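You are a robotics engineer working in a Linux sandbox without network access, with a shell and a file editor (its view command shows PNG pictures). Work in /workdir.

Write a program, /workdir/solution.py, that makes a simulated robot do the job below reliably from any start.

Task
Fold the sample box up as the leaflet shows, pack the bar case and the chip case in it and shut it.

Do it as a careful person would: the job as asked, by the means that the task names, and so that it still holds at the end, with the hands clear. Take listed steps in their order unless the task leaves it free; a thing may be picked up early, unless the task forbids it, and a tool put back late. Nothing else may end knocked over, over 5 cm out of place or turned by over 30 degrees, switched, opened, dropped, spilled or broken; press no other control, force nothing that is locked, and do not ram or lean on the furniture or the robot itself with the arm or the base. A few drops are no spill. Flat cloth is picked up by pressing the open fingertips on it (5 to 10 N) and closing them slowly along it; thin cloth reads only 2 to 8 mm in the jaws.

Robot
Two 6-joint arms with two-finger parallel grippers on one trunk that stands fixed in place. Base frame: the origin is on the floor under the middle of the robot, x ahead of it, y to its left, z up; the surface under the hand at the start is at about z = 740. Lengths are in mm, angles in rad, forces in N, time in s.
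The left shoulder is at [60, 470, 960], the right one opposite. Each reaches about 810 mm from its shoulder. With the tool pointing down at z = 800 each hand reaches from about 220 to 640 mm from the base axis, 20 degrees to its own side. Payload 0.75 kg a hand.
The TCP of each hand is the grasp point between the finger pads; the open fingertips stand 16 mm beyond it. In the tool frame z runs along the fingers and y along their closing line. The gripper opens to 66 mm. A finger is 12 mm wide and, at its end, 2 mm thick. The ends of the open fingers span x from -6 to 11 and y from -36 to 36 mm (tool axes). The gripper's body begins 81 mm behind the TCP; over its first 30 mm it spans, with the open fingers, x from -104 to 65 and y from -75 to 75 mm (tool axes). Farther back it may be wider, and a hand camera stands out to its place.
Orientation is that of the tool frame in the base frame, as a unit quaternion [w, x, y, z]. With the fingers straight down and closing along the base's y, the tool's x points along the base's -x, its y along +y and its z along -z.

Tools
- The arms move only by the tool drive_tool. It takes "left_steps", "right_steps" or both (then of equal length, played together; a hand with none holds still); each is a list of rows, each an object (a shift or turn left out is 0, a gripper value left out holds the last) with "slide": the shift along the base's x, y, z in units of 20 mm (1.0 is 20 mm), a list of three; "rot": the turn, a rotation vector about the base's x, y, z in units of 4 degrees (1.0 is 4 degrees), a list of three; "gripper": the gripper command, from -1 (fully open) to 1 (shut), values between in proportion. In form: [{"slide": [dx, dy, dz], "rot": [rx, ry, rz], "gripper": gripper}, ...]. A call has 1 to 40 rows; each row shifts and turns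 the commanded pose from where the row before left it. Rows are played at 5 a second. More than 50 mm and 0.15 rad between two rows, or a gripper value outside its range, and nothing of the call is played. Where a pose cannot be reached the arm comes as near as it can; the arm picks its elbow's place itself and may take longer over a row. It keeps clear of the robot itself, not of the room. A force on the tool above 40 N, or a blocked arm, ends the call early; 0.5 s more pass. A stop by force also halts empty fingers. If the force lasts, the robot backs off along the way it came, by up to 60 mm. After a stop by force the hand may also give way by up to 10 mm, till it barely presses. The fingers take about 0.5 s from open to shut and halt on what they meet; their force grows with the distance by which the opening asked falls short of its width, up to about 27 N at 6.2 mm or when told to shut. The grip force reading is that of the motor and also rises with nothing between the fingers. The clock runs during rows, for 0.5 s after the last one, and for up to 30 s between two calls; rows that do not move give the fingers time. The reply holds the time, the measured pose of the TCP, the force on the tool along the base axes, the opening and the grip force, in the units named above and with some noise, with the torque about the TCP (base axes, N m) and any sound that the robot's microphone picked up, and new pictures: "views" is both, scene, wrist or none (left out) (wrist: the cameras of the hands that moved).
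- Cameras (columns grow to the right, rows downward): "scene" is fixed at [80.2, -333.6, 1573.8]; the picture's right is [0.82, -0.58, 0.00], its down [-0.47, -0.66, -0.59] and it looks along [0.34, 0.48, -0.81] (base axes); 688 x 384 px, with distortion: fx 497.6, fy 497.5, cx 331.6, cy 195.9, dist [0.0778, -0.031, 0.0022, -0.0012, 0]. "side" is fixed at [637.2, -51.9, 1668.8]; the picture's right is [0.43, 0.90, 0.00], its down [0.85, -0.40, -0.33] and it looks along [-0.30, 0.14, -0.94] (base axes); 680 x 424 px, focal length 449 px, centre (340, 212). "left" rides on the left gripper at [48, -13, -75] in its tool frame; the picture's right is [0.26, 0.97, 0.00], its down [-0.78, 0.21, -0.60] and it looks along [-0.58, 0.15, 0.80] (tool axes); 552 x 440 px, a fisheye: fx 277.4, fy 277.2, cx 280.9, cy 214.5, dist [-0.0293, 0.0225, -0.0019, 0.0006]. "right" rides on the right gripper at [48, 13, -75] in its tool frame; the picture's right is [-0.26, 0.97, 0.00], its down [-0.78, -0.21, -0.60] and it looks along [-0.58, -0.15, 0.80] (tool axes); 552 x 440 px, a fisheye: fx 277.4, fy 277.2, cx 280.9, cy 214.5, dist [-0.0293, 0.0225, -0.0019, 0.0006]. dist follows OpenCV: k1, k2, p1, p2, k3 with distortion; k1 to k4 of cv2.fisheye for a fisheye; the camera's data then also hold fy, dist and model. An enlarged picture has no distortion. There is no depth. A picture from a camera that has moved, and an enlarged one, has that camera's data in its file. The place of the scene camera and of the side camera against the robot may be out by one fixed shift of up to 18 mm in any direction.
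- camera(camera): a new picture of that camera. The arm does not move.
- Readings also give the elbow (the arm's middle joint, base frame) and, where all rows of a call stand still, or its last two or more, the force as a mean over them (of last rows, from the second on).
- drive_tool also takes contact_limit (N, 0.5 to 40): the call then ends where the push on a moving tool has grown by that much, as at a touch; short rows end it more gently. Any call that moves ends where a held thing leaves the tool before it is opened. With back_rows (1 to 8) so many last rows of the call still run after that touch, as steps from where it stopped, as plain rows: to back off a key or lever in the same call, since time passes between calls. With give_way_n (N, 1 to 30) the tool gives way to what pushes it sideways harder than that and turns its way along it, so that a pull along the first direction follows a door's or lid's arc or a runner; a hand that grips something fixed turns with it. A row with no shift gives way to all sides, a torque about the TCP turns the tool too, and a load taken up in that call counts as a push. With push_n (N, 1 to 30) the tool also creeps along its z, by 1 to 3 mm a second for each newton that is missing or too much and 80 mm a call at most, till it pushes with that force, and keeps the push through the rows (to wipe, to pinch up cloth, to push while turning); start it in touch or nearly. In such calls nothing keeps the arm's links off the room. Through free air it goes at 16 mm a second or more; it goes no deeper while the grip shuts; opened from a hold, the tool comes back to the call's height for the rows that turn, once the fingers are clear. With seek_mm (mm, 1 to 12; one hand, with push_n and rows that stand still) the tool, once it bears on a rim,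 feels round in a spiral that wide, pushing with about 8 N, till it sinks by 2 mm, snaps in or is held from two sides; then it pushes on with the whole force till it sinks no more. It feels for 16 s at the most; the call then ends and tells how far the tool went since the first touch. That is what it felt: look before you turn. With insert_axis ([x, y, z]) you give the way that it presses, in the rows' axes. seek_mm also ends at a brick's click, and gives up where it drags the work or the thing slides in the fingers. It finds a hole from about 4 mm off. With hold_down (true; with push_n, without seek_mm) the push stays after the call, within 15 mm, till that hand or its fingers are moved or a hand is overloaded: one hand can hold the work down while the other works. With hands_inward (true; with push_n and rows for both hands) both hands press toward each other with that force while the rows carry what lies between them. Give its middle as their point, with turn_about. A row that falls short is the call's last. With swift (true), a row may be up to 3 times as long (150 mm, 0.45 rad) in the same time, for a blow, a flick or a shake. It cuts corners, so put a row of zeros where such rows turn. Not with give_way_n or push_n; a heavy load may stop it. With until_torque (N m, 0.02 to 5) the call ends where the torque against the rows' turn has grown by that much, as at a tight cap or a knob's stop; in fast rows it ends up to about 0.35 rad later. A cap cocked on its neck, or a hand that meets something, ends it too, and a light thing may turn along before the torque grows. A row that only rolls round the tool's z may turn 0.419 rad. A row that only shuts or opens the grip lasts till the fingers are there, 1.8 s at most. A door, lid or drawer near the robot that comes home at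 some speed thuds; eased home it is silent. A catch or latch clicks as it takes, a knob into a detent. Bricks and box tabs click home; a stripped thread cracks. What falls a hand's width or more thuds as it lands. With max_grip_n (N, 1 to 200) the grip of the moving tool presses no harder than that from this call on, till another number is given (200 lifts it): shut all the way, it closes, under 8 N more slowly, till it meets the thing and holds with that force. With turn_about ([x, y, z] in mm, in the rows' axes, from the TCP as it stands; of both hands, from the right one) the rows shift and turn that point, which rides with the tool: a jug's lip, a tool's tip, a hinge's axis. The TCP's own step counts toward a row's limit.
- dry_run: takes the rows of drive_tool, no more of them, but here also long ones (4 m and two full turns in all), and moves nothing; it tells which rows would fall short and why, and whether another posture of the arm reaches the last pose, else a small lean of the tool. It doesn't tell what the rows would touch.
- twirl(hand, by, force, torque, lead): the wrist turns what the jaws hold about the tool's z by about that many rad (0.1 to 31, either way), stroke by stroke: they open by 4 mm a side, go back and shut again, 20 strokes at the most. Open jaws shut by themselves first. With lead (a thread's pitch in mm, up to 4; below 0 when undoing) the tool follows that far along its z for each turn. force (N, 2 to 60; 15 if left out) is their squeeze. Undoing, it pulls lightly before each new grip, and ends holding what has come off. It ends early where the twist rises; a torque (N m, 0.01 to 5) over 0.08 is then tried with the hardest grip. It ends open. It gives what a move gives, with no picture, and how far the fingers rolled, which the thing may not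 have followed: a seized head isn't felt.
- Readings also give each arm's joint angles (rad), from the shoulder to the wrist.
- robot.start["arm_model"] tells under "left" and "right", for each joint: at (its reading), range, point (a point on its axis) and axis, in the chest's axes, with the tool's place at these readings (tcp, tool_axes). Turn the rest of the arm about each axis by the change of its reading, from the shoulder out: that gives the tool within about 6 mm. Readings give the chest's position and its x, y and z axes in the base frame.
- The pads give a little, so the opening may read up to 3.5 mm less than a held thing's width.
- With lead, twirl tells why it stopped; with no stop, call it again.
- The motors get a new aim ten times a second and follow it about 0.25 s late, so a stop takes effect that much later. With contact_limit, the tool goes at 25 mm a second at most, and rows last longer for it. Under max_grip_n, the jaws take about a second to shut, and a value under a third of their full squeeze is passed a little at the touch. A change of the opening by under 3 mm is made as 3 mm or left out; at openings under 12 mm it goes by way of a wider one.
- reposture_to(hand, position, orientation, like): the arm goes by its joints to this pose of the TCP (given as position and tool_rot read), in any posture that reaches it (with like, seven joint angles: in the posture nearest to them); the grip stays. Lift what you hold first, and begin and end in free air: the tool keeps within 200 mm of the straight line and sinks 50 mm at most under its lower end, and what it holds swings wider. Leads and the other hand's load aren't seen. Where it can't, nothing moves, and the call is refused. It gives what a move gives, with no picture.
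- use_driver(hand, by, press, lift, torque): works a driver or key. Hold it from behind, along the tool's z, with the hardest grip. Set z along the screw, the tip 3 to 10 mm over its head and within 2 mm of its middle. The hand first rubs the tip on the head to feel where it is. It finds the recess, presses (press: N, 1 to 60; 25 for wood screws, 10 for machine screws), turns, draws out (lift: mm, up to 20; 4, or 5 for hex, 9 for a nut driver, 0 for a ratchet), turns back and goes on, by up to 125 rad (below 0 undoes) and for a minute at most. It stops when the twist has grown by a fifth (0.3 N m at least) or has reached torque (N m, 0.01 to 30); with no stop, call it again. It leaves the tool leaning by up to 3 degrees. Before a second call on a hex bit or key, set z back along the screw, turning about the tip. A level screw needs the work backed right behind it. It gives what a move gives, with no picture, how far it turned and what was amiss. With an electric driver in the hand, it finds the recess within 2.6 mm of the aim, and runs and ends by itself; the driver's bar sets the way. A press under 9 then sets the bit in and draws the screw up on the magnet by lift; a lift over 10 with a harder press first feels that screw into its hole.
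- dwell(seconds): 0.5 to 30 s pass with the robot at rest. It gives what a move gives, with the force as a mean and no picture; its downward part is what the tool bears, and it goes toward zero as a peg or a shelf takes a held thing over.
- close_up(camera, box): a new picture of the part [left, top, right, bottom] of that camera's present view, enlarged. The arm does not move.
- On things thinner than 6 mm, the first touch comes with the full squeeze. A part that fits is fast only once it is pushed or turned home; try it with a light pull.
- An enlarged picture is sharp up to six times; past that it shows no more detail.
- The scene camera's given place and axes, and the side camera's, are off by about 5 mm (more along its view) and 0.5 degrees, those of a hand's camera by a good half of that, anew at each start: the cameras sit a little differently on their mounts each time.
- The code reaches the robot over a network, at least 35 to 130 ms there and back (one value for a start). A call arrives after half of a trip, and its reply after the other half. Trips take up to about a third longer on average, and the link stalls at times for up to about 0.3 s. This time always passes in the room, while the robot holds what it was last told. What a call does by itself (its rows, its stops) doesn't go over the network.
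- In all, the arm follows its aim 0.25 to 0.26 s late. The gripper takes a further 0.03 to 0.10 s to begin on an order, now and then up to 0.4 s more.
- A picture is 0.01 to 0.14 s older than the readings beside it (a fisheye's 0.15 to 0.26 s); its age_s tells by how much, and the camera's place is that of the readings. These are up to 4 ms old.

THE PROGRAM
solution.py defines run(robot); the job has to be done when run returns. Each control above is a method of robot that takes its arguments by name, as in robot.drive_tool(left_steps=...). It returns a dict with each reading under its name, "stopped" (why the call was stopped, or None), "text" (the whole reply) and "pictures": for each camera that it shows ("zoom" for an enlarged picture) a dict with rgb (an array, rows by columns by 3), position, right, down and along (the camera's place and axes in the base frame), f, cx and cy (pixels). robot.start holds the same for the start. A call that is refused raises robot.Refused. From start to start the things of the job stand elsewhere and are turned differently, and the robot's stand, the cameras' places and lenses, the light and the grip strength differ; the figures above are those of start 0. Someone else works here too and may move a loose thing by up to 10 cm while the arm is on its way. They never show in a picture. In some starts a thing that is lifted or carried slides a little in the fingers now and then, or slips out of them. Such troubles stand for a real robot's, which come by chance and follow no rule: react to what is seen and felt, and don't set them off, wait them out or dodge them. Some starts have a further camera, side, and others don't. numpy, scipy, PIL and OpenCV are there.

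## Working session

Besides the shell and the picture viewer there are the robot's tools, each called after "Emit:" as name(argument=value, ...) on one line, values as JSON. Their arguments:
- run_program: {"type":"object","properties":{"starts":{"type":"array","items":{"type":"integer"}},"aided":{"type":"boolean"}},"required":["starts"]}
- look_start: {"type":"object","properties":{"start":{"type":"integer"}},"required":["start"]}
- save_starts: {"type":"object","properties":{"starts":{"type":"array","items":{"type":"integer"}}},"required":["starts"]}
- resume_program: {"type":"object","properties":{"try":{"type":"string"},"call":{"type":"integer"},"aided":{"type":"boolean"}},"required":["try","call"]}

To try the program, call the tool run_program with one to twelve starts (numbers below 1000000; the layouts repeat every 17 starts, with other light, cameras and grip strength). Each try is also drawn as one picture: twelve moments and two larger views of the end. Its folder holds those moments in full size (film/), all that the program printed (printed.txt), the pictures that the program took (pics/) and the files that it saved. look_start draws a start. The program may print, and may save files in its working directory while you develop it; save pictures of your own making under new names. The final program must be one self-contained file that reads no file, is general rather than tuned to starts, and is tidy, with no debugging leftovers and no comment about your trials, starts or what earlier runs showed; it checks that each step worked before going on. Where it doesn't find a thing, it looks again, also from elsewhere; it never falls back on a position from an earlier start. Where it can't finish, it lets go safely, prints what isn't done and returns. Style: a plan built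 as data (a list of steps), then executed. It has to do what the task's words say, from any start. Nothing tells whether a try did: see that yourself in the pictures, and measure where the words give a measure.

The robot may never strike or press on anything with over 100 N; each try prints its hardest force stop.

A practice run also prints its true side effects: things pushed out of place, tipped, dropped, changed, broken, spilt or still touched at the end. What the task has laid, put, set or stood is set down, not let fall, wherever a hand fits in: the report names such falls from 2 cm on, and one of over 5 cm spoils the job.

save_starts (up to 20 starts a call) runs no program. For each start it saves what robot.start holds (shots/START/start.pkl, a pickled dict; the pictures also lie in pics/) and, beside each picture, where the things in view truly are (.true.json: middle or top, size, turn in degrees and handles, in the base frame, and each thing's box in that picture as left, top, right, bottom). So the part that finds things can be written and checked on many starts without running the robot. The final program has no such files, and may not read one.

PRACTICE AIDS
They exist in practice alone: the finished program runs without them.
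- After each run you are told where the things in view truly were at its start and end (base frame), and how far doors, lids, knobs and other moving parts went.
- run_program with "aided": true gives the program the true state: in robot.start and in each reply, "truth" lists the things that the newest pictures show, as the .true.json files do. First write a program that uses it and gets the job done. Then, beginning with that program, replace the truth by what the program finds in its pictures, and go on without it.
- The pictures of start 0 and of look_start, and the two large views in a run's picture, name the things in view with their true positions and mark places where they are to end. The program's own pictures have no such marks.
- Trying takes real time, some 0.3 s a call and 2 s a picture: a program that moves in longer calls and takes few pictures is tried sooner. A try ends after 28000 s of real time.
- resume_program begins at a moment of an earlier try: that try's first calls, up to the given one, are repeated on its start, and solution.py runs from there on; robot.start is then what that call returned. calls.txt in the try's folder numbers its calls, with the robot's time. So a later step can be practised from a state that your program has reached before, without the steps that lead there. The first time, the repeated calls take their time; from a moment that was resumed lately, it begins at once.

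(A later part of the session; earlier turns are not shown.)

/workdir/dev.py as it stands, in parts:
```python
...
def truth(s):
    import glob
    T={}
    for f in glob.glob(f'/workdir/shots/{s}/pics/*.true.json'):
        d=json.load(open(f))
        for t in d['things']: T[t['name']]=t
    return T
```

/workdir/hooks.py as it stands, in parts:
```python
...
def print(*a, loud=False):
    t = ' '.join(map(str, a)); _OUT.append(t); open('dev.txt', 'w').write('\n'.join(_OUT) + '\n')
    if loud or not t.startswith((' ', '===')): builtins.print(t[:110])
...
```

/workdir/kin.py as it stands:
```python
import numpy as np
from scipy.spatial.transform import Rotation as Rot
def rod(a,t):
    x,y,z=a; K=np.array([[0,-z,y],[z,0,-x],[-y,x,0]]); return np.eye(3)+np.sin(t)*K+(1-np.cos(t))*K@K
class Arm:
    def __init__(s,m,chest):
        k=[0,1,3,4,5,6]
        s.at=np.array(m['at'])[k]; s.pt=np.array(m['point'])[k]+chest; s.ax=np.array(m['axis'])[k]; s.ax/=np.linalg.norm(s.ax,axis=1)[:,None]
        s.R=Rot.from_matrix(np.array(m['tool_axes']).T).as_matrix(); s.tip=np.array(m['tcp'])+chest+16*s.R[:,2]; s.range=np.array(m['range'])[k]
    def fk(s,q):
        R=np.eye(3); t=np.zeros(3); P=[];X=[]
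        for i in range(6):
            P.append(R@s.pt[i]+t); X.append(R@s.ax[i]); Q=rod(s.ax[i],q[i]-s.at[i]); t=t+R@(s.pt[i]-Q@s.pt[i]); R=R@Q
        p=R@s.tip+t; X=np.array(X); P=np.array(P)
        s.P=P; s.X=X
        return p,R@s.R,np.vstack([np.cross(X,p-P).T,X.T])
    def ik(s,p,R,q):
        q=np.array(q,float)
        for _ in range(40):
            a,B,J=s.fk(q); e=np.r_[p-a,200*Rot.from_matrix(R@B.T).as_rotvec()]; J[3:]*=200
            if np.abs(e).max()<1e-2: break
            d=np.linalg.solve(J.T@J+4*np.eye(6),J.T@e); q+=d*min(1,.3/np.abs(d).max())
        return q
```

```bash
cd /workdir; sed -n 330,650p src/6_job.py
```

```text
    def on_flap(self, wall, lid, flap, opening=None, along=18):
        turn = wall + lid + flap
        return self.box.at(on_lid(wall, lid, 102.8) + along * toward(turn), rot_x(turn - 90) @ DOWN, opening)

    def lead_flap(self, hand, *stages):
        """Lead the gripped flap through stages of the back wall's, the lid's and its own angle."""
        hand.work(*[self.on_flap(*angles) for a, b in zip(stages, stages[1:])
                    for angles in np.linspace(a, b, int(np.abs(np.subtract(a, b)).max() / 7) + 2)[1:]], speed=70)

    def chain(self):
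        return [self.box.angles[crease] for crease in ('back wall', 'lid', 'flap')]

    def see_profile(self, *creases):
        """Take the back hand round to where it sees back wall, lid and flap from the side."""
        hand = self.hand('back')
        self.rise(hand)
        hand.travel(self.box.at((-110, 130, 205), rot_z(-10) @ DOWN, 66))
        self.look(hand, self.box, *creases)
        return hand

    def raise_back_wall(self):
        """Lift the flap, grip it and draw lid and back wall up by it."""
        hand = self.hand('back')

        def tip(v, z):
            return self.box.at((0, v, z), rot_x(-46) @ DOWN, 40, V)

        if self.box.angles['back wall'] < 15:
            self.lift_edge(hand, 'flap', (0, 267.5), V, DOWN, 58)
            hand.travel(tip(282, 40))
            hand.go(tip(277, 4), rest=1)
            stages = [(0, 14, 30), (3, 30, 25), (40, 28, 10), (70, 12, 5), (95, 0, 0)]
            hand.work(tip(258, 3), self.on_flap(*stages[0], 40), speed=40)
        else:
            stages = [self.chain(), (70, 12, 5), (95, 0, 0)]
            self.reach_flap(hand)
        hand.jaws(0)
        self.expect_card(hand, 'flap')
        self.lead_flap(hand, *stages)
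        self.rig.wait(8)
        self.expect_card(hand, 'flap')
        self.lead_flap(hand, (95, 0, 0), (58, 8, 5))
        hand.jaws(40, rest=2)
        hand.work(self.on_flap(58, 8, 5, 40, 80))
        self.box.angles.update({'lid': 7, 'flap': 5})
        self.box.doubts.update({'lid': 3.0, 'flap': 3.0})
        self.box.angles['back wall'] = 44
        self.expect(self.see_profile('back wall', 'lid'), 'back wall', self.box.angles['back wall'], 33)

    def fold_wing(self, end):
        """Twist a wing up in the grip, then pinch it flat against the lid, as it springs back far."""
        hand, crease, s = self.hand('back'), f'{end} wing', SIGN[end]
        wall, lid, _ = self.chain()
        along, inward = toward(wall + lid), toward(wall + lid + 90)

        def gripped(angle, opening=None, back=0):
            point = on_lid(wall, lid, 66 + back) + s * (66.7 + 40 * cos(angle)) * U + 40 * sin(angle) * inward
            return self.box.at(point, tool_axes(-along, s * sin(angle) * U - cos(angle) * inward), opening)

        def pinched(angle, off=0, back=0):
            wing = vec(66.7 + 40 * cos(angle) + 3 * sin(angle), 40 * sin(angle) - 3 * cos(angle))
            rest = vec(np.interp(angle, (45, 90, 120, 160), (60, 52, 43, 31)),
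                       np.interp(angle, (45, 90, 120, 145), (-18, -12, -5, -1.5)))
            middle, across = np.array([wing + rest, wing - rest]) @ np.array([s * U, inward]) / 2
            return self.box.at(on_lid(wall, lid, 70 + back, off) + middle, tool_axes(-along, -across), min(66, 2 * norm(across)))

        start = self.box.angles[crease]
        if start < 55:
            hand.travel(gripped(start, 60, 100))
            hand.go(gripped(start, 60), rest=1)
            hand.jaws(0)
            self.expect_card(hand, crease)
            hand.work(*[gripped(angle) for angle in np.arange(118, start, -6)[::-1]])
            self.rig.wait(3)
            self.expect_card(hand, crease)
            hand.work(*[gripped(angle) for angle in np.linspace(112, 66, 9)])
            hand.jaws(30, rest=1)
            hand.work(gripped(66, 30, 100))
            self.box.angles[crease], self.box.doubts[crease] = 66, 5.0
        hand.travel(pinched(45, 45, 90))
        hand.work(pinched(45, 45), pinched(45))
        hand.work(*[pinched(angle) for angle in range(52, 158, 7)], rest=2)
        self.rig.wait(8 + 4 * self.attempt)
        hand.work(*[pinched(angle) for angle in range(150, 72, -7)], pinched(66, 30), pinched(66, 30, 90))
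        self.box.angles[crease] = 92
        self.expect(self.see_profile('back wall'), crease, 92, 84)

    def reach_flap(self, hand):
        hand.travel(self.on_flap(*self.chain(), 60, 80))
        hand.go(self.on_flap(*self.chain(), 60), rest=1)

    def fold_flap(self):
        """Bend the flap square, but no farther: it is its spring against the inner wall that keeps the lid shut."""
        hand = self.see_profile('back wall')
        self.reach_flap(hand)
        hand.jaws(0)
        self.expect_card(hand, 'flap')
        self.lead_flap(hand, self.chain(), (36, 6, 97))
        self.rig.wait(7)
        self.lead_flap(hand, (36, 6, 97), (42, 7, 55))
        hand.jaws(40, rest=2)
        hand.work(self.on_flap(42, 7, 55, 40, 70))
        self.box.angles['flap'] = 54
        self.expect(self.see_profile('back wall'), 'flap', 54, 42)

    # ------------------------------------------------------------ the cases

    def grip_pose(self, frame, heading, lean, height=6.0):
        return frame.at((0, 0, height), rot_z(heading) @ rot_y(-lean) @ DOWN, 66)

    def pick(self, thing, leans):
        """Grip a case across its width; one that lies too far off is first drawn nearer by its top."""
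        hand = self.rig.hands['right']
        if self.attempt:
            thing.level = TABLE
            self.find([thing], range(0, 180, 8))
        for _ in range(5):
            heading, lean = max(((heading, lean) for heading in (0, 180) for lean in leans),
                                key=lambda way: min(hand.ease(self.grip_pose(thing, *way)), 0.25) - way[1] / 500)
            pose, before = self.grip_pose(thing, heading, lean), thing.pose.copy()
            if hand.ease(pose) < 0.05:
                self.draw_nearer(hand, thing)
                continue
            hand.travel(pose.shifted(0, 0, 75))
            self.look(hand, thing, wide=True)
            if norm(thing.pose - before) < 12:
                break
        else:
            raise Trouble(f'the {thing.name} is out of reach')
        hand.go(pose.shifted(0, 0, 18), rest=1)
        hand.settle()
        self.look(hand, thing)
        hand.work(pose, speed=60)
        hand.jaws(0, rest=4)
        if not 44 < hand.width < 56:
            raise Trouble(f'the {thing.name} is not in the jaws')
        hand.carrying = True
        return hand, lean

    def draw_nearer(self, hand, thing):
        way = unit(hand.arm.points[1][:2] - thing.pose[:2])
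        heading = np.degrees(np.arctan2(-way[1], -way[0])) - thing.pose[2]

        def on_top(height, lean=32):
            return thing.at((0, 0, 15 + height), rot_z(heading) @ rot_y(-lean) @ DOWN, 30)

        hand.travel(on_top(75))
        self.look(hand, thing, wide=True)
        self.approach(hand, on_top(6), 25)
        hand.work(on_top(0), push=(0, 0, -8), rest=1)
        thing.pose = thing.pose + np.r_[80 * way, 0]
        hand.work(on_top(0, 22), push=(0, 0, -8), speed=40, rest=2)
        hand.work(on_top(10, 22), on_top(75, 15), rest=1)
        self.look(hand, thing, wide=True)

    def put(self, hand, thing, *way):
        """Carry a case along a way, set it down at its end and go back."""
        *way, end = [pose.opened(None) for pose in way]
        hand.rise(way[0].tips[2], speed=70)
        for pose in way:
            hand.travel(pose, speed=120)
        hand.settle()
        hand.work(end, speed=45, rest=1)
        hand.carrying = False
        if hand.width < 40:
            raise Trouble(f'the {thing.name} has slipped from the jaws')
        hand.jaws(hand.width + 10, rest=2)
        hand.work(*way[:0:-1], way[0].shifted(0, 0, max(0, 100 - way[0].tips[2])), rest=1)

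    def set_aside(self, name):
        thing = self.cases[name]
        other, = (c for c in self.cases.values() if c is not thing)
        siding = max(SIDINGS, key=lambda frame: norm(frame.pose[:2] - other.pose[:2]))
        hand, lean = self.pick(thing, (0, 10, 20, 30))
        pose = self.grip_pose(siding, 0, lean)
        self.put(hand, thing, pose.shifted(0, 0, 28), pose)
        thing.pose = siding.pose.copy()
        self.look(hand, thing, wide=True)

    def pack(self, name, heading, floor):
        thing = self.cases[name]
        self.centre()
        hand, _ = self.pick(thing, (0,))
        pose = max((self.grip_pose(self.box, heading + flip, 0, floor + 6).shifted(0, 3, 0) for flip in (0, 180)),
                   key=hand.ease)
        over_the_lid = [pose.shifted(-35, 0, self.box.extent()[2] + 22 - floor)] if hand is self.hand('back') else []
        self.put(hand, thing, *over_the_lid, pose.shifted(0, 0, 78 - floor), pose)
        thing.pose, thing.level = self.box.pose + vec(0, 0, heading), TABLE + floor
        if self.look(hand, thing, wide=True) < 20 or norm((thing.pose - self.box.pose)[:2]) > 25:
            raise Trouble(f'the {name} does not lie in the box')

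    # ------------------------------------------------------------ shutting

    def shut(self):
        """Raise the back wall, tip the lid over, sweep the flap in behind the inner wall and press the lid down."""
        hand = self.see_profile('back wall')

        def low(point):
            return self.box.at(point, rot_x(-55) @ DOWN, 0)

        def on(turn, along, lean, opening=0, tilt=0):
            return self.box.at(on_lid(90, turn - 90, along, 1.5), rot_x(-lean) @ rot_y(-tilt) @ DOWN, opening, V - Z)

        def round_flap(turn, flap, along, lean):
            point = on_lid(90, turn - 90, 102.8) + along * toward(turn + flap) + 1.5 * toward(turn + flap - 90)
            along_lid, opening = np.linalg.solve(np.c_[toward(turn), toward(180 - lean)][1:],
                                                 (point - on_lid(90, turn - 90, 0, 1.5))[1:])
            return on(turn, along_lid, lean, min(66, opening), 10)

        hand.travel(self.box.at((-60, 260, 190), rot_x(-25) @ DOWN, 0))
        hand.go(low((0, 230, 150)), low((0, 200, 44)), low((0, 150, 32)), rest=1)
        hand.work(*[low(vec(0, 56.5, 1.5) + 50 * toward(a) + 1.5 * toward(a - 90)) for a in np.linspace(35, 86, 7)], speed=50)
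        hand.go(*[low(on_lid(88, turn - 88, along, 2.5)) for along, turn in ((5, 100), (30, 106), (76, 114))], speed=50)
        hand.go(on(122, 78, 54), on(128, 78, 51), speed=30, rest=1)
        hand.go(*[on(129, 78, 48, opening) for opening in (16, 32, 48, 64)], on(131, 78, 35, 64, 5), on(133, 78, 22, 64, 10),
                speed=40, rest=1)
        hand.settle()
        hand.work(round_flap(134, 55, 43, 14), round_flap(135, 70, 43, 9), round_flap(136, 85, 42, 6), speed=40, push=(0, 2, 0))
        hand.work(round_flap(137, 100, 41, 4), round_flap(139, 113, 38, 3), speed=40, push=(0, 3, 0))
        hand.work(round_flap(148, 114, 28, 3), round_flap(155, 112, 20, 4), round_flap(161, 108, 13, 6), speed=40, push=(0, 3, -2))
        hand.work(on(162, 48, 10, 66, 10), speed=40, push=(0, 1, -3))
        if hand.miss()[0][2] < -13:
            raise Trouble('the lid is caught on the way down')
        holder, holder_pose, self.holding = self.hand('front'), self.holding_pose(self.holding), None
        holder.work(holder_pose.shifted(0, 0, 6), rest=1)
        holder.work(holder_pose.shifted(0, -50, 16))
        hand.work(*[on(turn, 48, 10, 66, 10) for turn in (168, 175, 181)], speed=30, push=(0, 1, -6), rest=2)
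        self.rig.wait(8)
        hand.work(on(181, 48, 10, 66, 10).shifted(0, 0, 12), speed=40)
        hand.rise(150)
        self.box.angles.update({'back wall': 89, 'lid': 92, 'flap': 88})
        self.clear_hands()
        self.rig.wait(5)
        self.expect(self.see_profile('back wall', 'lid'), 'lid', 92, 85)
        self.clear_hands()

    # ------------------------------------------------------------ when a step fails

    def let_go(self):
        """Set down what is carried, ease both grips and draw the hands back."""
        self.holding = None
        for hand in self.rig.hands.values():
            if hand.carrying and hand.width > 40:
                hand.work(hand.here().shifted(0, 0, 6 - hand.here().tips[2]), speed=40)
            hand.carrying = False
            hand.work(hand.here().shifted(0, 0, 2).opened(min(66, hand.width + 16)), rest=3)
            if hand.here().tips[2] < 170:
                hand.back_off(70)
        for hand in self.rig.hands.values():
            hand.rise(200)
            self.withdraw(hand)

    def take_stock(self, creases):
        """See afresh where the box is and how the creases of a failed step stand."""
        for wide in (False, True):
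            try:
                for hand in self.rig.hands.values():
                    self.look(hand, self.box, *creases, wide=wide)
                return
            except Trouble:
                self.find([self.box], self.box.pose[2] + np.arange(-48, 49, 6))
        raise Trouble('the box cannot be made out')


Step = namedtuple('Step', 'title hold action arguments creases', defaults=[(), ()])
PLAN = [
    Step('find the blank', None, Job.survey),
    *[Step(f'set the {name} aside', None, Job.set_aside, (name,)) for name in ('bar case', 'chip case')],
    Step('bring the blank between the hands', None, Job.centre, (FOR_SIDE['near'] - 3, 14, 5)),
    Step('learn the errors of both hands', None, Job.calibrate),
    *[Step(f'fold up the {end} side', ON_FRONT_WALL, Job.fold_side, (end,), [f'{end} side']) for end in ('near', 'far')],
    *[Step(f'fold in the {end} {role} ear', hold, Job.fold_ear, (end, role), [f'{end} {role} ear'])
      for role, hold, ends in (('back', ON_FRONT_WALL, ('near', 'far')), ('front', ON_BACK_WALL, ('far', 'near')))
      for end in ends],
    Step('raise the front wall', BY_FAR_SIDE, Job.raise_front_wall, (), ['front wall', 'inner wall']),
    Step('roll in the inner wall', BY_FAR_SIDE, Job.roll_in_inner_wall, (), ['front wall', 'wall top', 'inner wall']),
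    Step('seat the tabs', None, Job.seat_tabs),
    Step('raise the back wall', IN_BASE, Job.raise_back_wall, (), ['back wall', 'lid', 'flap']),
    *[Step(f'fold in the {end} wing', IN_BASE, Job.fold_wing, (end,), ['back wall', f'{end} wing']) for end in ('far', 'near')],
    Step('fold in the flap', OVER_INNER_WALL, Job.fold_flap, (), ['back wall', 'flap']),
    Step('pack the chip case', None, Job.pack, ('chip case', 90, CARD)),
    Step('pack the bar case', None, Job.pack, ('bar case', 0, CARD + 16)),
    Step('shut the box', ON_WALL_TOP, Job.shut, (), ['back wall', 'lid', 'flap'])]


def carry_out(job, step):
    """Try a step a few times, letting go and looking afresh in between; return whether it was done."""
    for job.attempt in range(5):
        try:
            if job.attempt:
                job.let_go()
                if step is not PLAN[0]:
                    job.take_stock(step.creases)
            job.hold(step.hold)
            step.action(job, *step.arguments)
            return True
        except Trouble as trouble:
            print(f'{step.title}: {trouble}')
    return False


def run(robot):
    job = Job(robot)
    for number, step in enumerate(PLAN):
        if not carry_out(job, step):
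            try:
                job.let_go()
            except Trouble as trouble:
                print(f'letting go: {trouble}')
            print('Not done:', '; '.join(step.title for step in PLAN[number:]))
            return
    print('The box is folded, packed and shut.')
```

```bash
cd /workdir; cat hooks.py build.py ed.py; cat fake.py; cat rv.py
```

```text
# ================================================================ DEV HOOKS
import pickle, glob, sys
np.set_printoptions(precision=1, suppress=True, linewidth=200)
import builtins
_OUT = []
def print(*a, loud=False):
    t = ' '.join(map(str, a)); _OUT.append(t); open('dev.txt', 'w').write('\n'.join(_OUT) + '\n')
    if loud or not t.startswith((' ', '===')): builtins.print(t[:110])
TRUTH = {}; LOG = []; STATES = {}; N = [0]; SHOWN = {}
def _short(k): return ''.join(w[0] for w in k.split()) if k != 'lid' else k
def _true_angles(job):
    out = {}
    for k, v in TRUTH.items():
        if 'now' in v:
            far, near = ('right', 'left') if job.box.mirror > 0 else ('left', 'right')
            out[k.replace('sample box ', '').replace(far, 'far').replace(near, 'near').replace('lid wing', 'wing').replace('lid flap', 'flap')] = v['now']
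    return out
_call = Rig.call
def call(self, name, **k):
    r = _call(self, name, **k); N[0] += 1
    if r.get('pictures'):
        TRUTH.clear(); TRUTH.update({t['name']: t for t in r.get('truth', [])})
    for l in r['text'].split('\n'):
        if l.startswith('heard') or 'out of reach' in l: print(f'   ![{N[0]}]', l[:120])
    if r.get('stopped'): print(f'   STOP[{N[0]}]', r['stopped'][:100])
    return r
Rig.call = call
_update = Tracker.update; _fit = fit; LAST = [None]
def fit(*a, **k):
    LAST[0] = _fit(*a, **k); return LAST[0]
def update(self, thing, side, view, wide=False):
    before = dict(n=N[0], side=side, name=thing.name, pose=thing.pose.copy(), mirror=thing.mirror, angles=dict(thing.angles), doubts=dict(thing.doubts), errors=self.errors[side].copy(),
                  seat=self.eyes[side].seat, told=self.eyes[side].told, white=view.white, cov=self.covariance.copy(), truth=dict(TRUTH), wide=wide, ta=_true_angles(JOB[0]))
    r = _update(self, thing, side, view, wide); f = LAST[0]; t = TRUTH.get(thing.name); LOG.append(dict(before, fit=tuple(f), ok=r))
    ta = _true_angles(JOB[0]); txt = ''
    if thing is JOB[0].box:
        for k, v in thing.angles.items():
            tv = ta.get(k)
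            if thing.doubts[k] > 5 or tv is not None and abs(v - tv - SHOWN.get(k, 0)) > 3.5:
                txt += f' {_short(k)}={v:.0f}' + ('' if tv is None else f'/{tv:.0f}'); SHOWN[k] = 0 if tv is None else v - tv
    d = '' if not t else np.r_[thing.pose[:2] - t['centre'][:2], (thing.pose[2] - t['yaw'] + 90) % 180 - 90]
    if VERBOSE or r is None or txt: print(f'  [{N[0]}]{side[0]} {thing.name[:3]} {f.found}/{f.against} mv{f.change[:3]} d{d}{txt}' + (' BAD' if r is None else ''))
    return r
Tracker.update = update
_locate = locate
def locate(thing, views, *a, **k):
    r = _locate(thing, views, *a, **k)
    if len(views) > 1 and (VERBOSE or r[0] < .3): print(f'  [{N[0]}] locate {thing.name} {r[0]:.2f} {r[1]}')
    return r
JOB = [None]; PREV = {}
def probe(tag=''):
    job = JOB[0]; job.rig.picture('side' if 'side' in job.tracker.whites else 'scene'); b = TRUTH.get('sample box', {}); ta = _true_angles(job)
    txt = ' '.join(f'{_short(k)}={v:.0f}' for k, v in sorted(ta.items()) if abs(v - PREV.get(k, 0)) > 1.5 and not PREV.update({k: v}))
    print(f'      {tag} box', *[int(x) for x in b.get('centre', [])], b.get('yaw'), b.get('tilt'), txt)
_work = Hand.work
def work(self, *poses, **k):
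    f = sys._getframe(1)
    while f.f_code.co_name in ('go', 'travel', 'rise', 'jaws', 'settle', 'back_off', '<listcomp>'): f = f.f_back
    try: _work(self, *poses, **k)
    finally:
        name = f.f_code.co_name; Q = JOB[0].box.in_room()[1]; e = -self.miss()[0] @ Q
        if name in TRACE or name in PROBE or norm(e) > 12:
            print(f'    [{N[0]}]{self.side[0]} {name}:{f.f_lineno - f.f_code.co_firstlineno} e{e} F{(self.rig.reply[self.side + "_wrist_force"] @ Q).round().astype(int)} w{self.width}/{self.rig.reply[self.side + "_grip_force"]}')
        if name in PROBE and (k.get('push') is not None or name != 'shut') and sys._getframe(1).f_code.co_name not in ('go', 'rise'): probe()
Hand.work = work
def _key(r): return (*r['left_position'], *r['right_position'], *r['left_joint angles'])
def mark(job, number):
    job.rig.wait(.5); robot, reply = job.rig.robot, job.rig.reply; job.rig.robot = job.rig.reply = None
    def flat(o): return {k: v for k, v in o.__dict__.items() if k not in ('rig', 'hand', 'things', 'eyes', 'hands', 'arm', 'own')}
    S = dict(number=number, n=N[0], holding=job.holding and tuple(job.holding), clicks=job.rig.clicks, model=MODEL[0], tracker=flat(job.tracker), hands={s: flat(h) for s, h in job.rig.hands.items()},
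             eyes={s: flat(e) for s, e in job.tracker.eyes.items()}, things=[{k: getattr(t, k) for k in ('pose', 'mirror', 'angles', 'doubts')} for t in job.tracker.things])
    job.rig.robot, job.rig.reply = robot, reply; STATES[_key(reply)] = pickle.dumps(S)
    pickle.dump(STATES, open('state.pkl', 'wb')); pickle.dump((LOG, MODEL[0]), open('log.pkl', 'wb'))
    print(f'=== {number} {PLAN[number].title} | call {N[0]} t {reply["time_s"]:.0f}')
MODEL = [None]
def run(robot):
    first = 0; S = None
    if robot.start['time_s'] > 0:
        for f in sorted(glob.glob('/workdir/runs/*/state.pkl'))[::-1]:
            A = pickle.load(open(f, 'rb')); k = min(A, key=lambda k: np.abs(np.subtract(k, _key(robot.start))).max())
            if np.abs(np.subtract(k, _key(robot.start))).max() < .6: S = pickle.loads(A[k]); break
        robot.start.update(S['model']); robot.start['pictures'] = pickle.load(open('/workdir/shots/0/start.pkl', 'rb'))['pictures']
    MODEL[0] = {k: robot.start[k] for k in ('arm_model', 'chest position')}
    job = JOB[0] = Job(robot)
    if S:
        first = S['number'] + 1; N[0] = S['n']; job.holding = S['holding'] and Hold(*S['holding']); job.rig.clicks = S['clicks']; job.tracker.__dict__.update(S['tracker'])
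        for s in HANDS: job.rig.hands[s].__dict__.update(S['hands'][s]); job.tracker.eyes[s].__dict__.update(S['eyes'][s])
        for t, d in zip(job.tracker.things, S['things']): t.__dict__.update(d)
    try:
        for number in range(first, min(UPTO + 1, len(PLAN))):
            if not carry_out(job, PLAN[number]):
                print('Not done:', PLAN[number].title); return
            mark(job, number)
            if number == 4: print('   errors', *[job.tracker.errors[s] * 1000 for s in HANDS])
    finally:
        pickle.dump((LOG, MODEL[0]), open('log.pkl', 'wb'))
import glob,sys
s=''.join(open(f).read() for f in sorted(glob.glob('/workdir/src/[1-9]_*.py')))
if sys.argv[1]!='final':
    o=dict(UPTO=99,VERBOSE=0,TRIES=5,TRACE="'lift_edge fold_side raise_front_wall press drag put pick fold_ear'.split()",PROBE="'shut roll_in_inner_wall'.split()"); o.update(a.split('=') for a in sys.argv[2:])
    s=s.replace('for job.attempt in range(5)','for job.attempt in range(TRIES)')+open('/workdir/hooks.py').read()+''.join(f'{k} = {v}\n' for k,v in o.items())
open('/workdir/solution.py','w').write(s)
def sub(f,*pairs):
    import glob; f=glob.glob(f'/workdir/src/{f}_*')[0] if isinstance(f,int) else f
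    s=open(f).read()
    for a,b in pairs:
        if isinstance(a,tuple):
            assert s.count(a[0])==1,(a[0],s.count(a[0])); i=s.index(a[0]); j=s.index(a[1],i); s=s[:i]+b+s[j:]
        else:
            assert s.count(a)==1,(a,s.count(a)); s=s.replace(a,b)
    open(f,'w').write(s)
# offline: perfect follower, no pictures; reports reach and clearances
import glob,pickle,sys
exec(''.join(open(f).read() for f in sorted(glob.glob('/workdir/src/[1-9]_*.py'))))
from lib import hull,pts,gap,SLAB
from dev import truth
np.set_printoptions(precision=1,suppress=True,linewidth=200)
class Fake:
    Refused=KeyError
    def __init__(s,n): s.start=pickle.load(open(f'/workdir/shots/{n}/start.pkl','rb'))
def box_gap(box,X):
    T,S=box.placed(); L=np.einsum('nij,nki->nkj',T,X[None]-S[:,None]); d=(np.einsum('nmj,nkj->nkm',box.planes[...,:3],L)-box.planes[:,None,:,3]).max(2)
    i=d.min(1).argmin(); return d.min(),list(box.panels)[i]
def check(n,verbose):
    T=truth(n); job=Job(Fake(n)); rig=job.rig; rig.reply=dict(rig.reply); W={s:66 for s in HANDS}; worst={}; rows=[0]
    def note(k,v,lim,extra=''):
        if v<lim and v<worst.get(k,(999,))[0]: worst[k]=(v,extra)
    def hullpts(h):
        p,R=h.read(); return p+pts(hull(W[h.side]))@R.T
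    def work(s,*poses,speed=120,spin=32,push=None,rest=0):
        tips,axes=s.aim(); q=s.aimed; o=rig.hands['left' if s.side=='right' else 'right']; fn=[f.function+':'+str(f.lineno) for f in __import__('inspect').stack(0)[1:5] if f.function not in('go','travel','rise')][0]; Xo=hullpts(o)
        for pose in poses:
            e,E=pose.in_room(); t=rotvec(E@axes.T); k=int(max(norm(e-tips)/speed,np.degrees(norm(t))/spin)/ROW-1e-6)+1; rows[0]+=k
            if pose.opening is not None: W[s.side]=pose.opening
            B=hull(W[s.side]); P=pts(B); nb=len(pts(B[:5]))
            for a in np.arange(k,0,-2)[::-1]/k:
                p,R=tips+a*(e-tips),rotation(a*t)@axes; q=s.arm.inverse(p,R,q); X=p+P@R.T
                note(s.side[0]+' stretch',590-norm(p-216*R[:,2]-s.arm.points[1]),0,fn); note(s.side[0]+' q5',q[4]*100,33,fn); note(s.side[0]+' limit',100*min((q-s.arm.limits[:,0]).min(),(s.arm.limits[:,1]-q).min()),8,fn)
                note('hands',gap(B,(Xo-p)@R),12,fn); note('slab',gap(SLAB,X-vec(0,0,18*(push is not None))),14,fn); note('leaflet',(np.where(X[:,1]>60,528,560)+.3*(X[:,2]-740)-X[:,0]).min(),15 if i>3 else -999,fn); note('table',X[:nb,2].min()-740,9,fn)
                g,name=box_gap(job.box,X[:nb]); note(s.side[0]+' body-'+name,g,6,fn)
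                if speed>=200: g,name=box_gap(job.box,np.vstack([X,p])); note(s.side[0]+' travel-'+name,g,8,fn)
            tips,axes=e,E
        rows[0]+=rest+4; s.aimed=q; x=Rotation.from_matrix(axes).as_quat(); w=W[s.side]
        rig.reply.update({s.side+'_position':tips-16*axes[:,2],s.side+'_tool_rot':[x[3],*x[:3]],s.side+'_joint angles':np.insert(q,2,0),s.side+'_width':w if w else 50 if 'case' in step.title else 2})
    Hand.work=work
    def wait(t): rows[0]+=5*t
    rig.wait=wait; job.tracker.view=lambda c:None; job.tracker.update=lambda *a,**k:99; Eye.refine=lambda *a:0
    def look(hand,thing,*c,wide=False):
        rig.clicks=2; return 99
    job.look=look; seen={}
    def search(thing,*a):
        if thing.name not in seen: t=T[thing.name]; seen[thing.name]=vec(*t['centre'][:2],t['yaw'])
        thing.pose=seen[thing.name].copy(); return True
    job.tracker.search=search; find=job.find
    dn=job.draw_nearer
    job.draw_nearer=lambda *a:(print('   draw nearer'),dn(*a))
    for i,step in enumerate(PLAN[:UP]):
        worst.clear(); ok=carry_out(job,step)
        if worst or verbose: print(n,i,step.title,f't={rows[0]/5:.0f}',*[f'| {k} {v:.0f} {e}' for k,(v,e) in worst.items()])
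UP=int(sys.argv[1])
for n in sys.argv[2:]: check(int(n),UP>10)
# replay logged fits: python3 rv.py run n n ... ; draws to a.png
import glob,pickle,sys,json
exec(''.join(open(f).read() for f in sorted(glob.glob('/workdir/src/[123]_*.py'))))
from dev import load
from tv import sheet
np.set_printoptions(precision=1,suppress=True,linewidth=200)
def things(): return {'sample box':sample_box(),'bar case':case('bar case',95,50,BLUE),'chip case':case('chip case',80,52,RED)}
_L={}
def logs(run):
    if run not in _L: _L[run]=pickle.load(open(f'/workdir/runs/{run}/log.pkl','rb'))
    return _L[run]
def picfile(run,n):
    fs=[f[:-4] for f in sorted(glob.glob(f'/workdir/runs/{run}/pics/*.png')) if '/000_' not in f]; cs=[int(x.split()[0]) for x in open(f'/workdir/runs/{run}/calls.txt') if x.split()[-1]=='camera']
    return fs[cs.index(n)-len(cs)]
def setup(run,l):
    L,M=logs(run); side=l['side']; shot=load(picfile(run,l['n']))
    t=things()[l['name']]; t.pose=l['pose'].copy(); t.mirror=l['mirror']; t.angles=dict(l['angles']); t.doubts=dict(l['doubts'])
    arm=Arm(M['arm_model'][side],vec(*M['chest position'])); v=View(shot,l['white']); told,seat=l['told'],l['seat']
    axes=Rotation.from_matrix(v.axes@told[1].T).as_matrix(); q=arm.solve(v.eye-axes@told[0],axes)+l['errors']
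    def cam(e):
        p,R,_=arm.forward(q+e); return p+R@seat[0],R@seat[1]
    k=list(things()).index(l['name']); ch=np.r_[np.arange(3)+12+3*k,np.arange(6)+6*(side=='right')]
    prior=l['cov'][np.ix_(ch,ch)]+np.diag([0]*3+[.003**2]*6); v.eye,v.axes=cam(0)
    return t,v,cam,prior
def show(t,v,r,scale=1):
    pl=t.placed(t.pose+r.change[:3],r.angles); seen,px,n,outer=visible_edges(t,v,pl); off,found=outline_offsets(t,v,px,n,3); ev=v.evidence(t.paint)
    i,o=sample(ev,px+n*vec(-5,5)[:,None,None]); im=v.shot['rgb'].copy(); e=np.dstack([np.uint8(ev*110+120)]*3)
    for m in (im,e):
        for p,ou,f,a,b in zip(px,outer,found,i,o):
            cv2.circle(m,tuple(np.int32(p*16)),20,(0,255,255) if not ou else (0,255,0) if f else (255,0,0) if a<-.5 else (255,0,255) if b>.5 else (0,0,255),-1,shift=4)
    return im,e
if __name__=='__main__':
    ims=[]
    for a in sys.argv[1:]:
        if 'start' in a: run=a; continue
        l=[l for l in logs(run)[0] if l['n']==int(a)][0]; t,v,cam,prior=setup(run,l); r=fit(t,v,cam,prior); print(run,a,r.found,r.against,r.change[:3],{k:round(x) for k,x in r.angles.items()})
        ims+=show(t,v,r)
    sheet(ims,4,scale=.8)
```

View /workdir/start0/pics/000_scene.png

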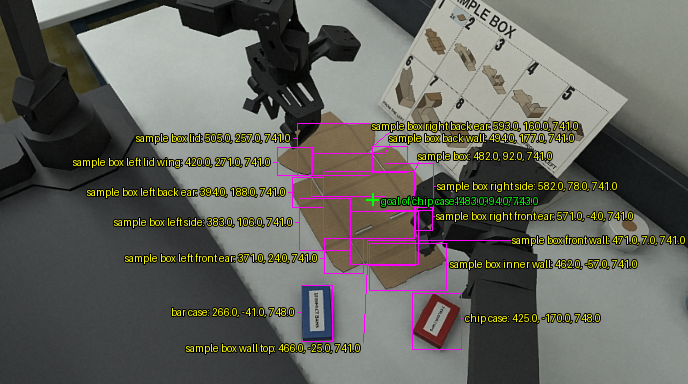

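```bash
cd /workdir; ls runs | tail -14; cat runs/056_start17/dev.txt | cut -c1-170 | sed -n 1,200p | grep -n "===" ; cat dev.py tv.py top.py | head -90; cat lib.py | grep -n "def hull" -A22 | head -60
```

```text
055_start15
055_start2
055_start6
055_start9
056_start17
056_start20
056_start21
056_start22
056_start23
056_start25
056_start26
056_start27
056_start32
056_start33
10:=== 0 find the blank | call 21 t 34
31:=== 1 set the bar case aside | call 42 t 69
50:=== 2 set the chip case aside | call 61 t 95
166:=== 3 bring the blank between the hands | call 367 t 671
177:=== 4 learn the errors of both hands | call 390 t 719
196:=== 5 fold up the near side | call 416 t 771
import json,numpy as np,cv2
from PIL import Image
def load(p):
    c=json.load(open(p+'.json')); c={k:(np.array(v) if isinstance(v,list) else v) for k,v in c.items()}
    c['rgb']=np.array(Image.open(p+'.png').convert('RGB')); return c
def project(c,P):
    P=np.asarray(P,float); d=P-c['position']
    x=d@c['right'];y=d@c['down'];z=d@c['along']
    m=c.get('model')
    if m=='fisheye':
        r=np.hypot(x,y);th=np.arctan2(r,z);k=c['dist']
        td=th*(1+k[0]*th**2+k[1]*th**4+k[2]*th**6+k[3]*th**8);s=td/np.maximum(r,1e-9);a,b=x*s,y*s
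    else:
        a,b=x/z,y/z
        if m=='radial':
            k1,k2,p1,p2,k3=c['dist'];r2=a*a+b*b;s=1+k1*r2+k2*r2**2+k3*r2**3
            a,b=a*s+2*p1*a*b+p2*(r2+2*a*a),b*s+p1*(r2+2*b*b)+2*p2*a*b
    return np.stack([c['cx']+c['f']*a,c['cy']+c.get('fy',c['f'])*b],-1)
def rect(c,o,yaw,u0,u1,v0,v1,res,z):
    u=np.arange(u0,u1,res);v=np.arange(v1,v0,-res);U,V=np.meshgrid(u,v)
    a=np.radians(yaw);P=np.stack([o[0]+U*np.cos(a)-V*np.sin(a),o[1]+U*np.sin(a)+V*np.cos(a),U*0+z],-1)
    q=project(c,P).astype(np.float32)
    return cv2.remap(c['rgb'],q[...,0],q[...,1],cv2.INTER_CUBIC)
def truth(s):
    import glob
    T={}
    for f in glob.glob(f'/workdir/shots/{s}/pics/*.true.json'):
        d=json.load(open(f))
        for t in d['things']: T[t['name']]=t
    return T
# offline vision test helpers
import glob,pickle,time,sys,json
exec(''.join(open(f).read() for f in sorted(glob.glob('/workdir/src/[123]_*.py'))))
from dev import load,truth
np.set_printoptions(precision=1,suppress=True,linewidth=200)
def qmat(q): return Rotation.from_quat([q[1],q[2],q[3],q[0]]).as_matrix()
def rig(S,h):
    arm=Arm(S['arm_model'][h],vec(0,0,960)); R=qmat(S[h+'_tool_rot']); p=np.array(S[h+'_position'])+16*R[:,2]; c=S['pictures'][h]
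    return arm,R.T@(c['position']-p),R.T@np.column_stack([c['right'],c['down'],c['along']])
def camera_of(rg,c,off=np.zeros(6)):
    arm,mp,mR=rg; R=np.column_stack([c['right'],c['down'],c['along']])@mR.T; R=Rotation.from_matrix(R).as_matrix(); q=arm.solve(c['position']-R@mp,R)+off
    def cam(e):
        p,R,_=arm.forward(q+e); return p+R@mp,R@mR
    return cam
def draw(thing,view,placed,scale=1):
    im=cv2.resize(view.shot['rgb'],None,fx=scale,fy=scale,interpolation=cv2.INTER_CUBIC)
    seen,px,n,outer=visible_edges(thing,view,placed); off,found=outline_offsets(thing,view,px,n,3)
    for p,o,f in zip(px,outer,found): cv2.circle(im,tuple(np.int32(((p+.5)*scale-.5)*16)),16,(0,255,255) if not o else (0,255,0) if f else (255,0,0),-1,shift=4)
    return im
def sheet(ims,cols,out='/workdir/a.png',scale=1):
    h=max(i.shape[0] for i in ims); w=max(i.shape[1] for i in ims); M=np.zeros((h*((len(ims)+cols-1)//cols),w*cols,3),np.uint8)
    for k,i in enumerate(ims): M[k//cols*h:k//cols*h+i.shape[0],k%cols*w:k%cols*w+i.shape[1]]=i
    cv2.imwrite(out,cv2.resize(M,None,fx=scale,fy=scale,interpolation=cv2.INTER_AREA)[...,::-1])
from dev import *
import sys
ims=[]
for n in map(int,sys.argv[1:]):
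    import glob
    f=f'shots/{n}/pics/'+sorted(x.split('/')[-1] for x in glob.glob(f'shots/{n}/pics/*scene.png'))[0][:-4]
    c=load(f); im=rect(c,(0,0),0,0,800,-450,500,2.5,740).copy()
    for x in range(100,800,100): cv2.line(im,(int(x/2.5),0),(int(x/2.5),6),(255,0,0),1); cv2.line(im,(int(x/2.5),374),(int(x/2.5),380),(255,0,0),1)
    for y in range(-400,500,100): cv2.line(im,(0,int((500-y)/2.5)),(6,int((500-y)/2.5)),(255,0,0),1)
    cv2.circle(im,(int(378/2.5),200),3,(0,255,0),-1); cv2.putText(im,str(n),(5,20),0,.6,(255,255,0),2); ims.append(im)
while len(ims)%5: ims.append(ims[0]*0)
Image.fromarray(np.vstack([np.hstack(ims[i:i+5]) for i in range(0,len(ims),5)])).save('a.png')
23:def hull(w):
24-    B=[((-33,33),(-77,77),(-132,-88)),((36,66),(-28,28),(-112,-84)),((-110,-55),(-23,23),(-152,-103)),((-60,0),(-20,20),(-160,-135)),((-32,32),(-35,35),(-240,-130))]
25-    for s in(1,-1):
26-        for a,b in((15,30),(30,50),(50,88)):
27-            l=min((a+b)/2,60); B.append(((-2-.345*l,8+.21*l),sorted((s*(w/2+.09*l),s*(w/2+2+.4*min(l,50)))),(-b,-a)))
28-    return np.array(B,float)
29-def pts(B): return np.concatenate([np.stack(np.meshgrid(*[np.linspace(a,b,int((b-a)/14)+2) for a,b in x]),-1).reshape(-1,3) for x in B])
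30-def gap(B,P):
31-    d=np.maximum(B[None,:,:,0]-P[:,None],P[:,None]-B[None,:,:,1]); return (np.linalg.norm(np.maximum(d,0),axis=2)+np.minimum(d.max(2),0)).min()
32-SLAB=np.array([[(-300,178),(-700,700),(745,830)]],float)
33-def step(c,c1):
34-    dp=c1[0]-16*c1[1][:,2]-c[0]+16*c[1][:,2]; dr=vec(c1[1]@c[1].T); k=min(1,48/max(np.linalg.norm(dp),1e-9),.145/max(np.linalg.norm(dr),1e-9))
35-    if k<1: dp*=k; dr*=k; R1=rv(dr)@c[1]; c1=(c[0]-16*c[1][:,2]+dp+16*R1[:,2],R1)
36-    return {'slide':(dp/20).tolist(),'rot':(np.degrees(dr)/4).tolist()},c1
37-class Hand:
38-    def __init__(s,b,h):
39-        s.h=h; s.b=b; s.arm=Arm(b.model[h],A(0,0,960)); s.off=np.zeros(6); s.cmd=s.read(); s.aim=s.pose(); s.sign=np.zeros(6); s.dp=np.zeros(3); s.dr=np.zeros(3); s.w=66
40-    def pose(s): return s.arm.fk(s.q())[:2]
41-    def read(s):
42-        r=s.b.last; R=qmat(r[s.h+'_tool_rot']); return np.array(r[s.h+'_position'],float)+16*R[:,2],R
43-    def q(s): return s.arm.ik(*s.read(),np.array(s.b.last[s.h+'_joint angles'])[[0,1,3,4,5,6]])+s.off
44-    def solve(s,p,R):
45-        q=A(.8,.6,1.5,0,1,0); B=s.arm.fk(q)[1]
```

```bash
cd /workdir; python3 top.py 0 1 3 4 5 6 7 8 9 10 11 12 14 15 16; python3 -c "
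from dev import *
for n in range(17):
    T=truth(n); print(n,*[(k[:4],[int(x) for x in T[k]['centre'][:2]],T[k]['yaw']) for k in ('sample box','bar case','chip case') if k in T],[k for k in T if not k.startswith(('sample','bar','chip'))])
"
```

```text
0 ('samp', [482, 92], -8.0) ('bar ', [266, -41], -122.0) ('chip', [425, -170], -157.0) []
1 ('samp', [285, 24], 10.0) ('bar ', [325, -248], -12.0) ('chip', [439, -207], -74.0) []
2 ('samp', [371, 103], -3.0) ('bar ', [460, -229], 35.0) ('chip', [613, -116], 148.0) []
3 ('samp', [309, 235], 37.0) ('bar ', [381, -103], -110.0) ('chip', [494, 5], 81.0) []
4 ('samp', [351, 203], 45.0) ('bar ', [333, -92], 66.0) ('chip', [450, -86], 143.0) []
5 ('samp', [378, 77], 33.0) ('bar ', [264, -126], 172.0) ('chip', [366, -234], -71.0) []
6 ('samp', [306, 83], 29.0) ('bar ', [277, -234], 40.0) ('chip', [403, -196], 48.0) []
7 ('samp', [364, 42], 19.0) ('bar ', [386, -187], -135.0) ('chip', [572, -190], -52.0) []
8 ('samp', [306, 80], -22.0) ('bar ', [371, -176], 140.0) ('chip', [514, -49], -119.0) []
9 ('samp', [267, 46], 36.0) ('bar ', [317, -196], -127.0) ('chip', [479, -71], -40.0) []
10 ('samp', [464, 90], -26.0) ('bar ', [354, -173], -145.0) ('chip', [600, -103], -177.0) []
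11 ('samp', [429, 132], 14.0) ('bar ', [560, -152], 158.0) ('chip', [363, -133], 108.0) []
12 ('samp', [479, 96], 6.0) ('bar ', [380, -255], -8.0) ('chip', [323, -84], 1.0) []
13 ('samp', [324, 120], -2.0) ('bar ', [367, -175], -153.0) ('chip', [540, -120], -175.0) []
14 ('samp', [307, 132], -7.0) ('bar ', [312, -156], 10.0) ('chip', [448, -99], 133.0) []
15 ('samp', [482, 217], 162.0) ('bar ', [377, -118], 175.0) ('chip', [505, -125], -88.0) []
16 ('samp', [523, 218], -22.0) ('bar ', [328, -10], 92.0) ('chip', [596, -53], 110.0) []
```

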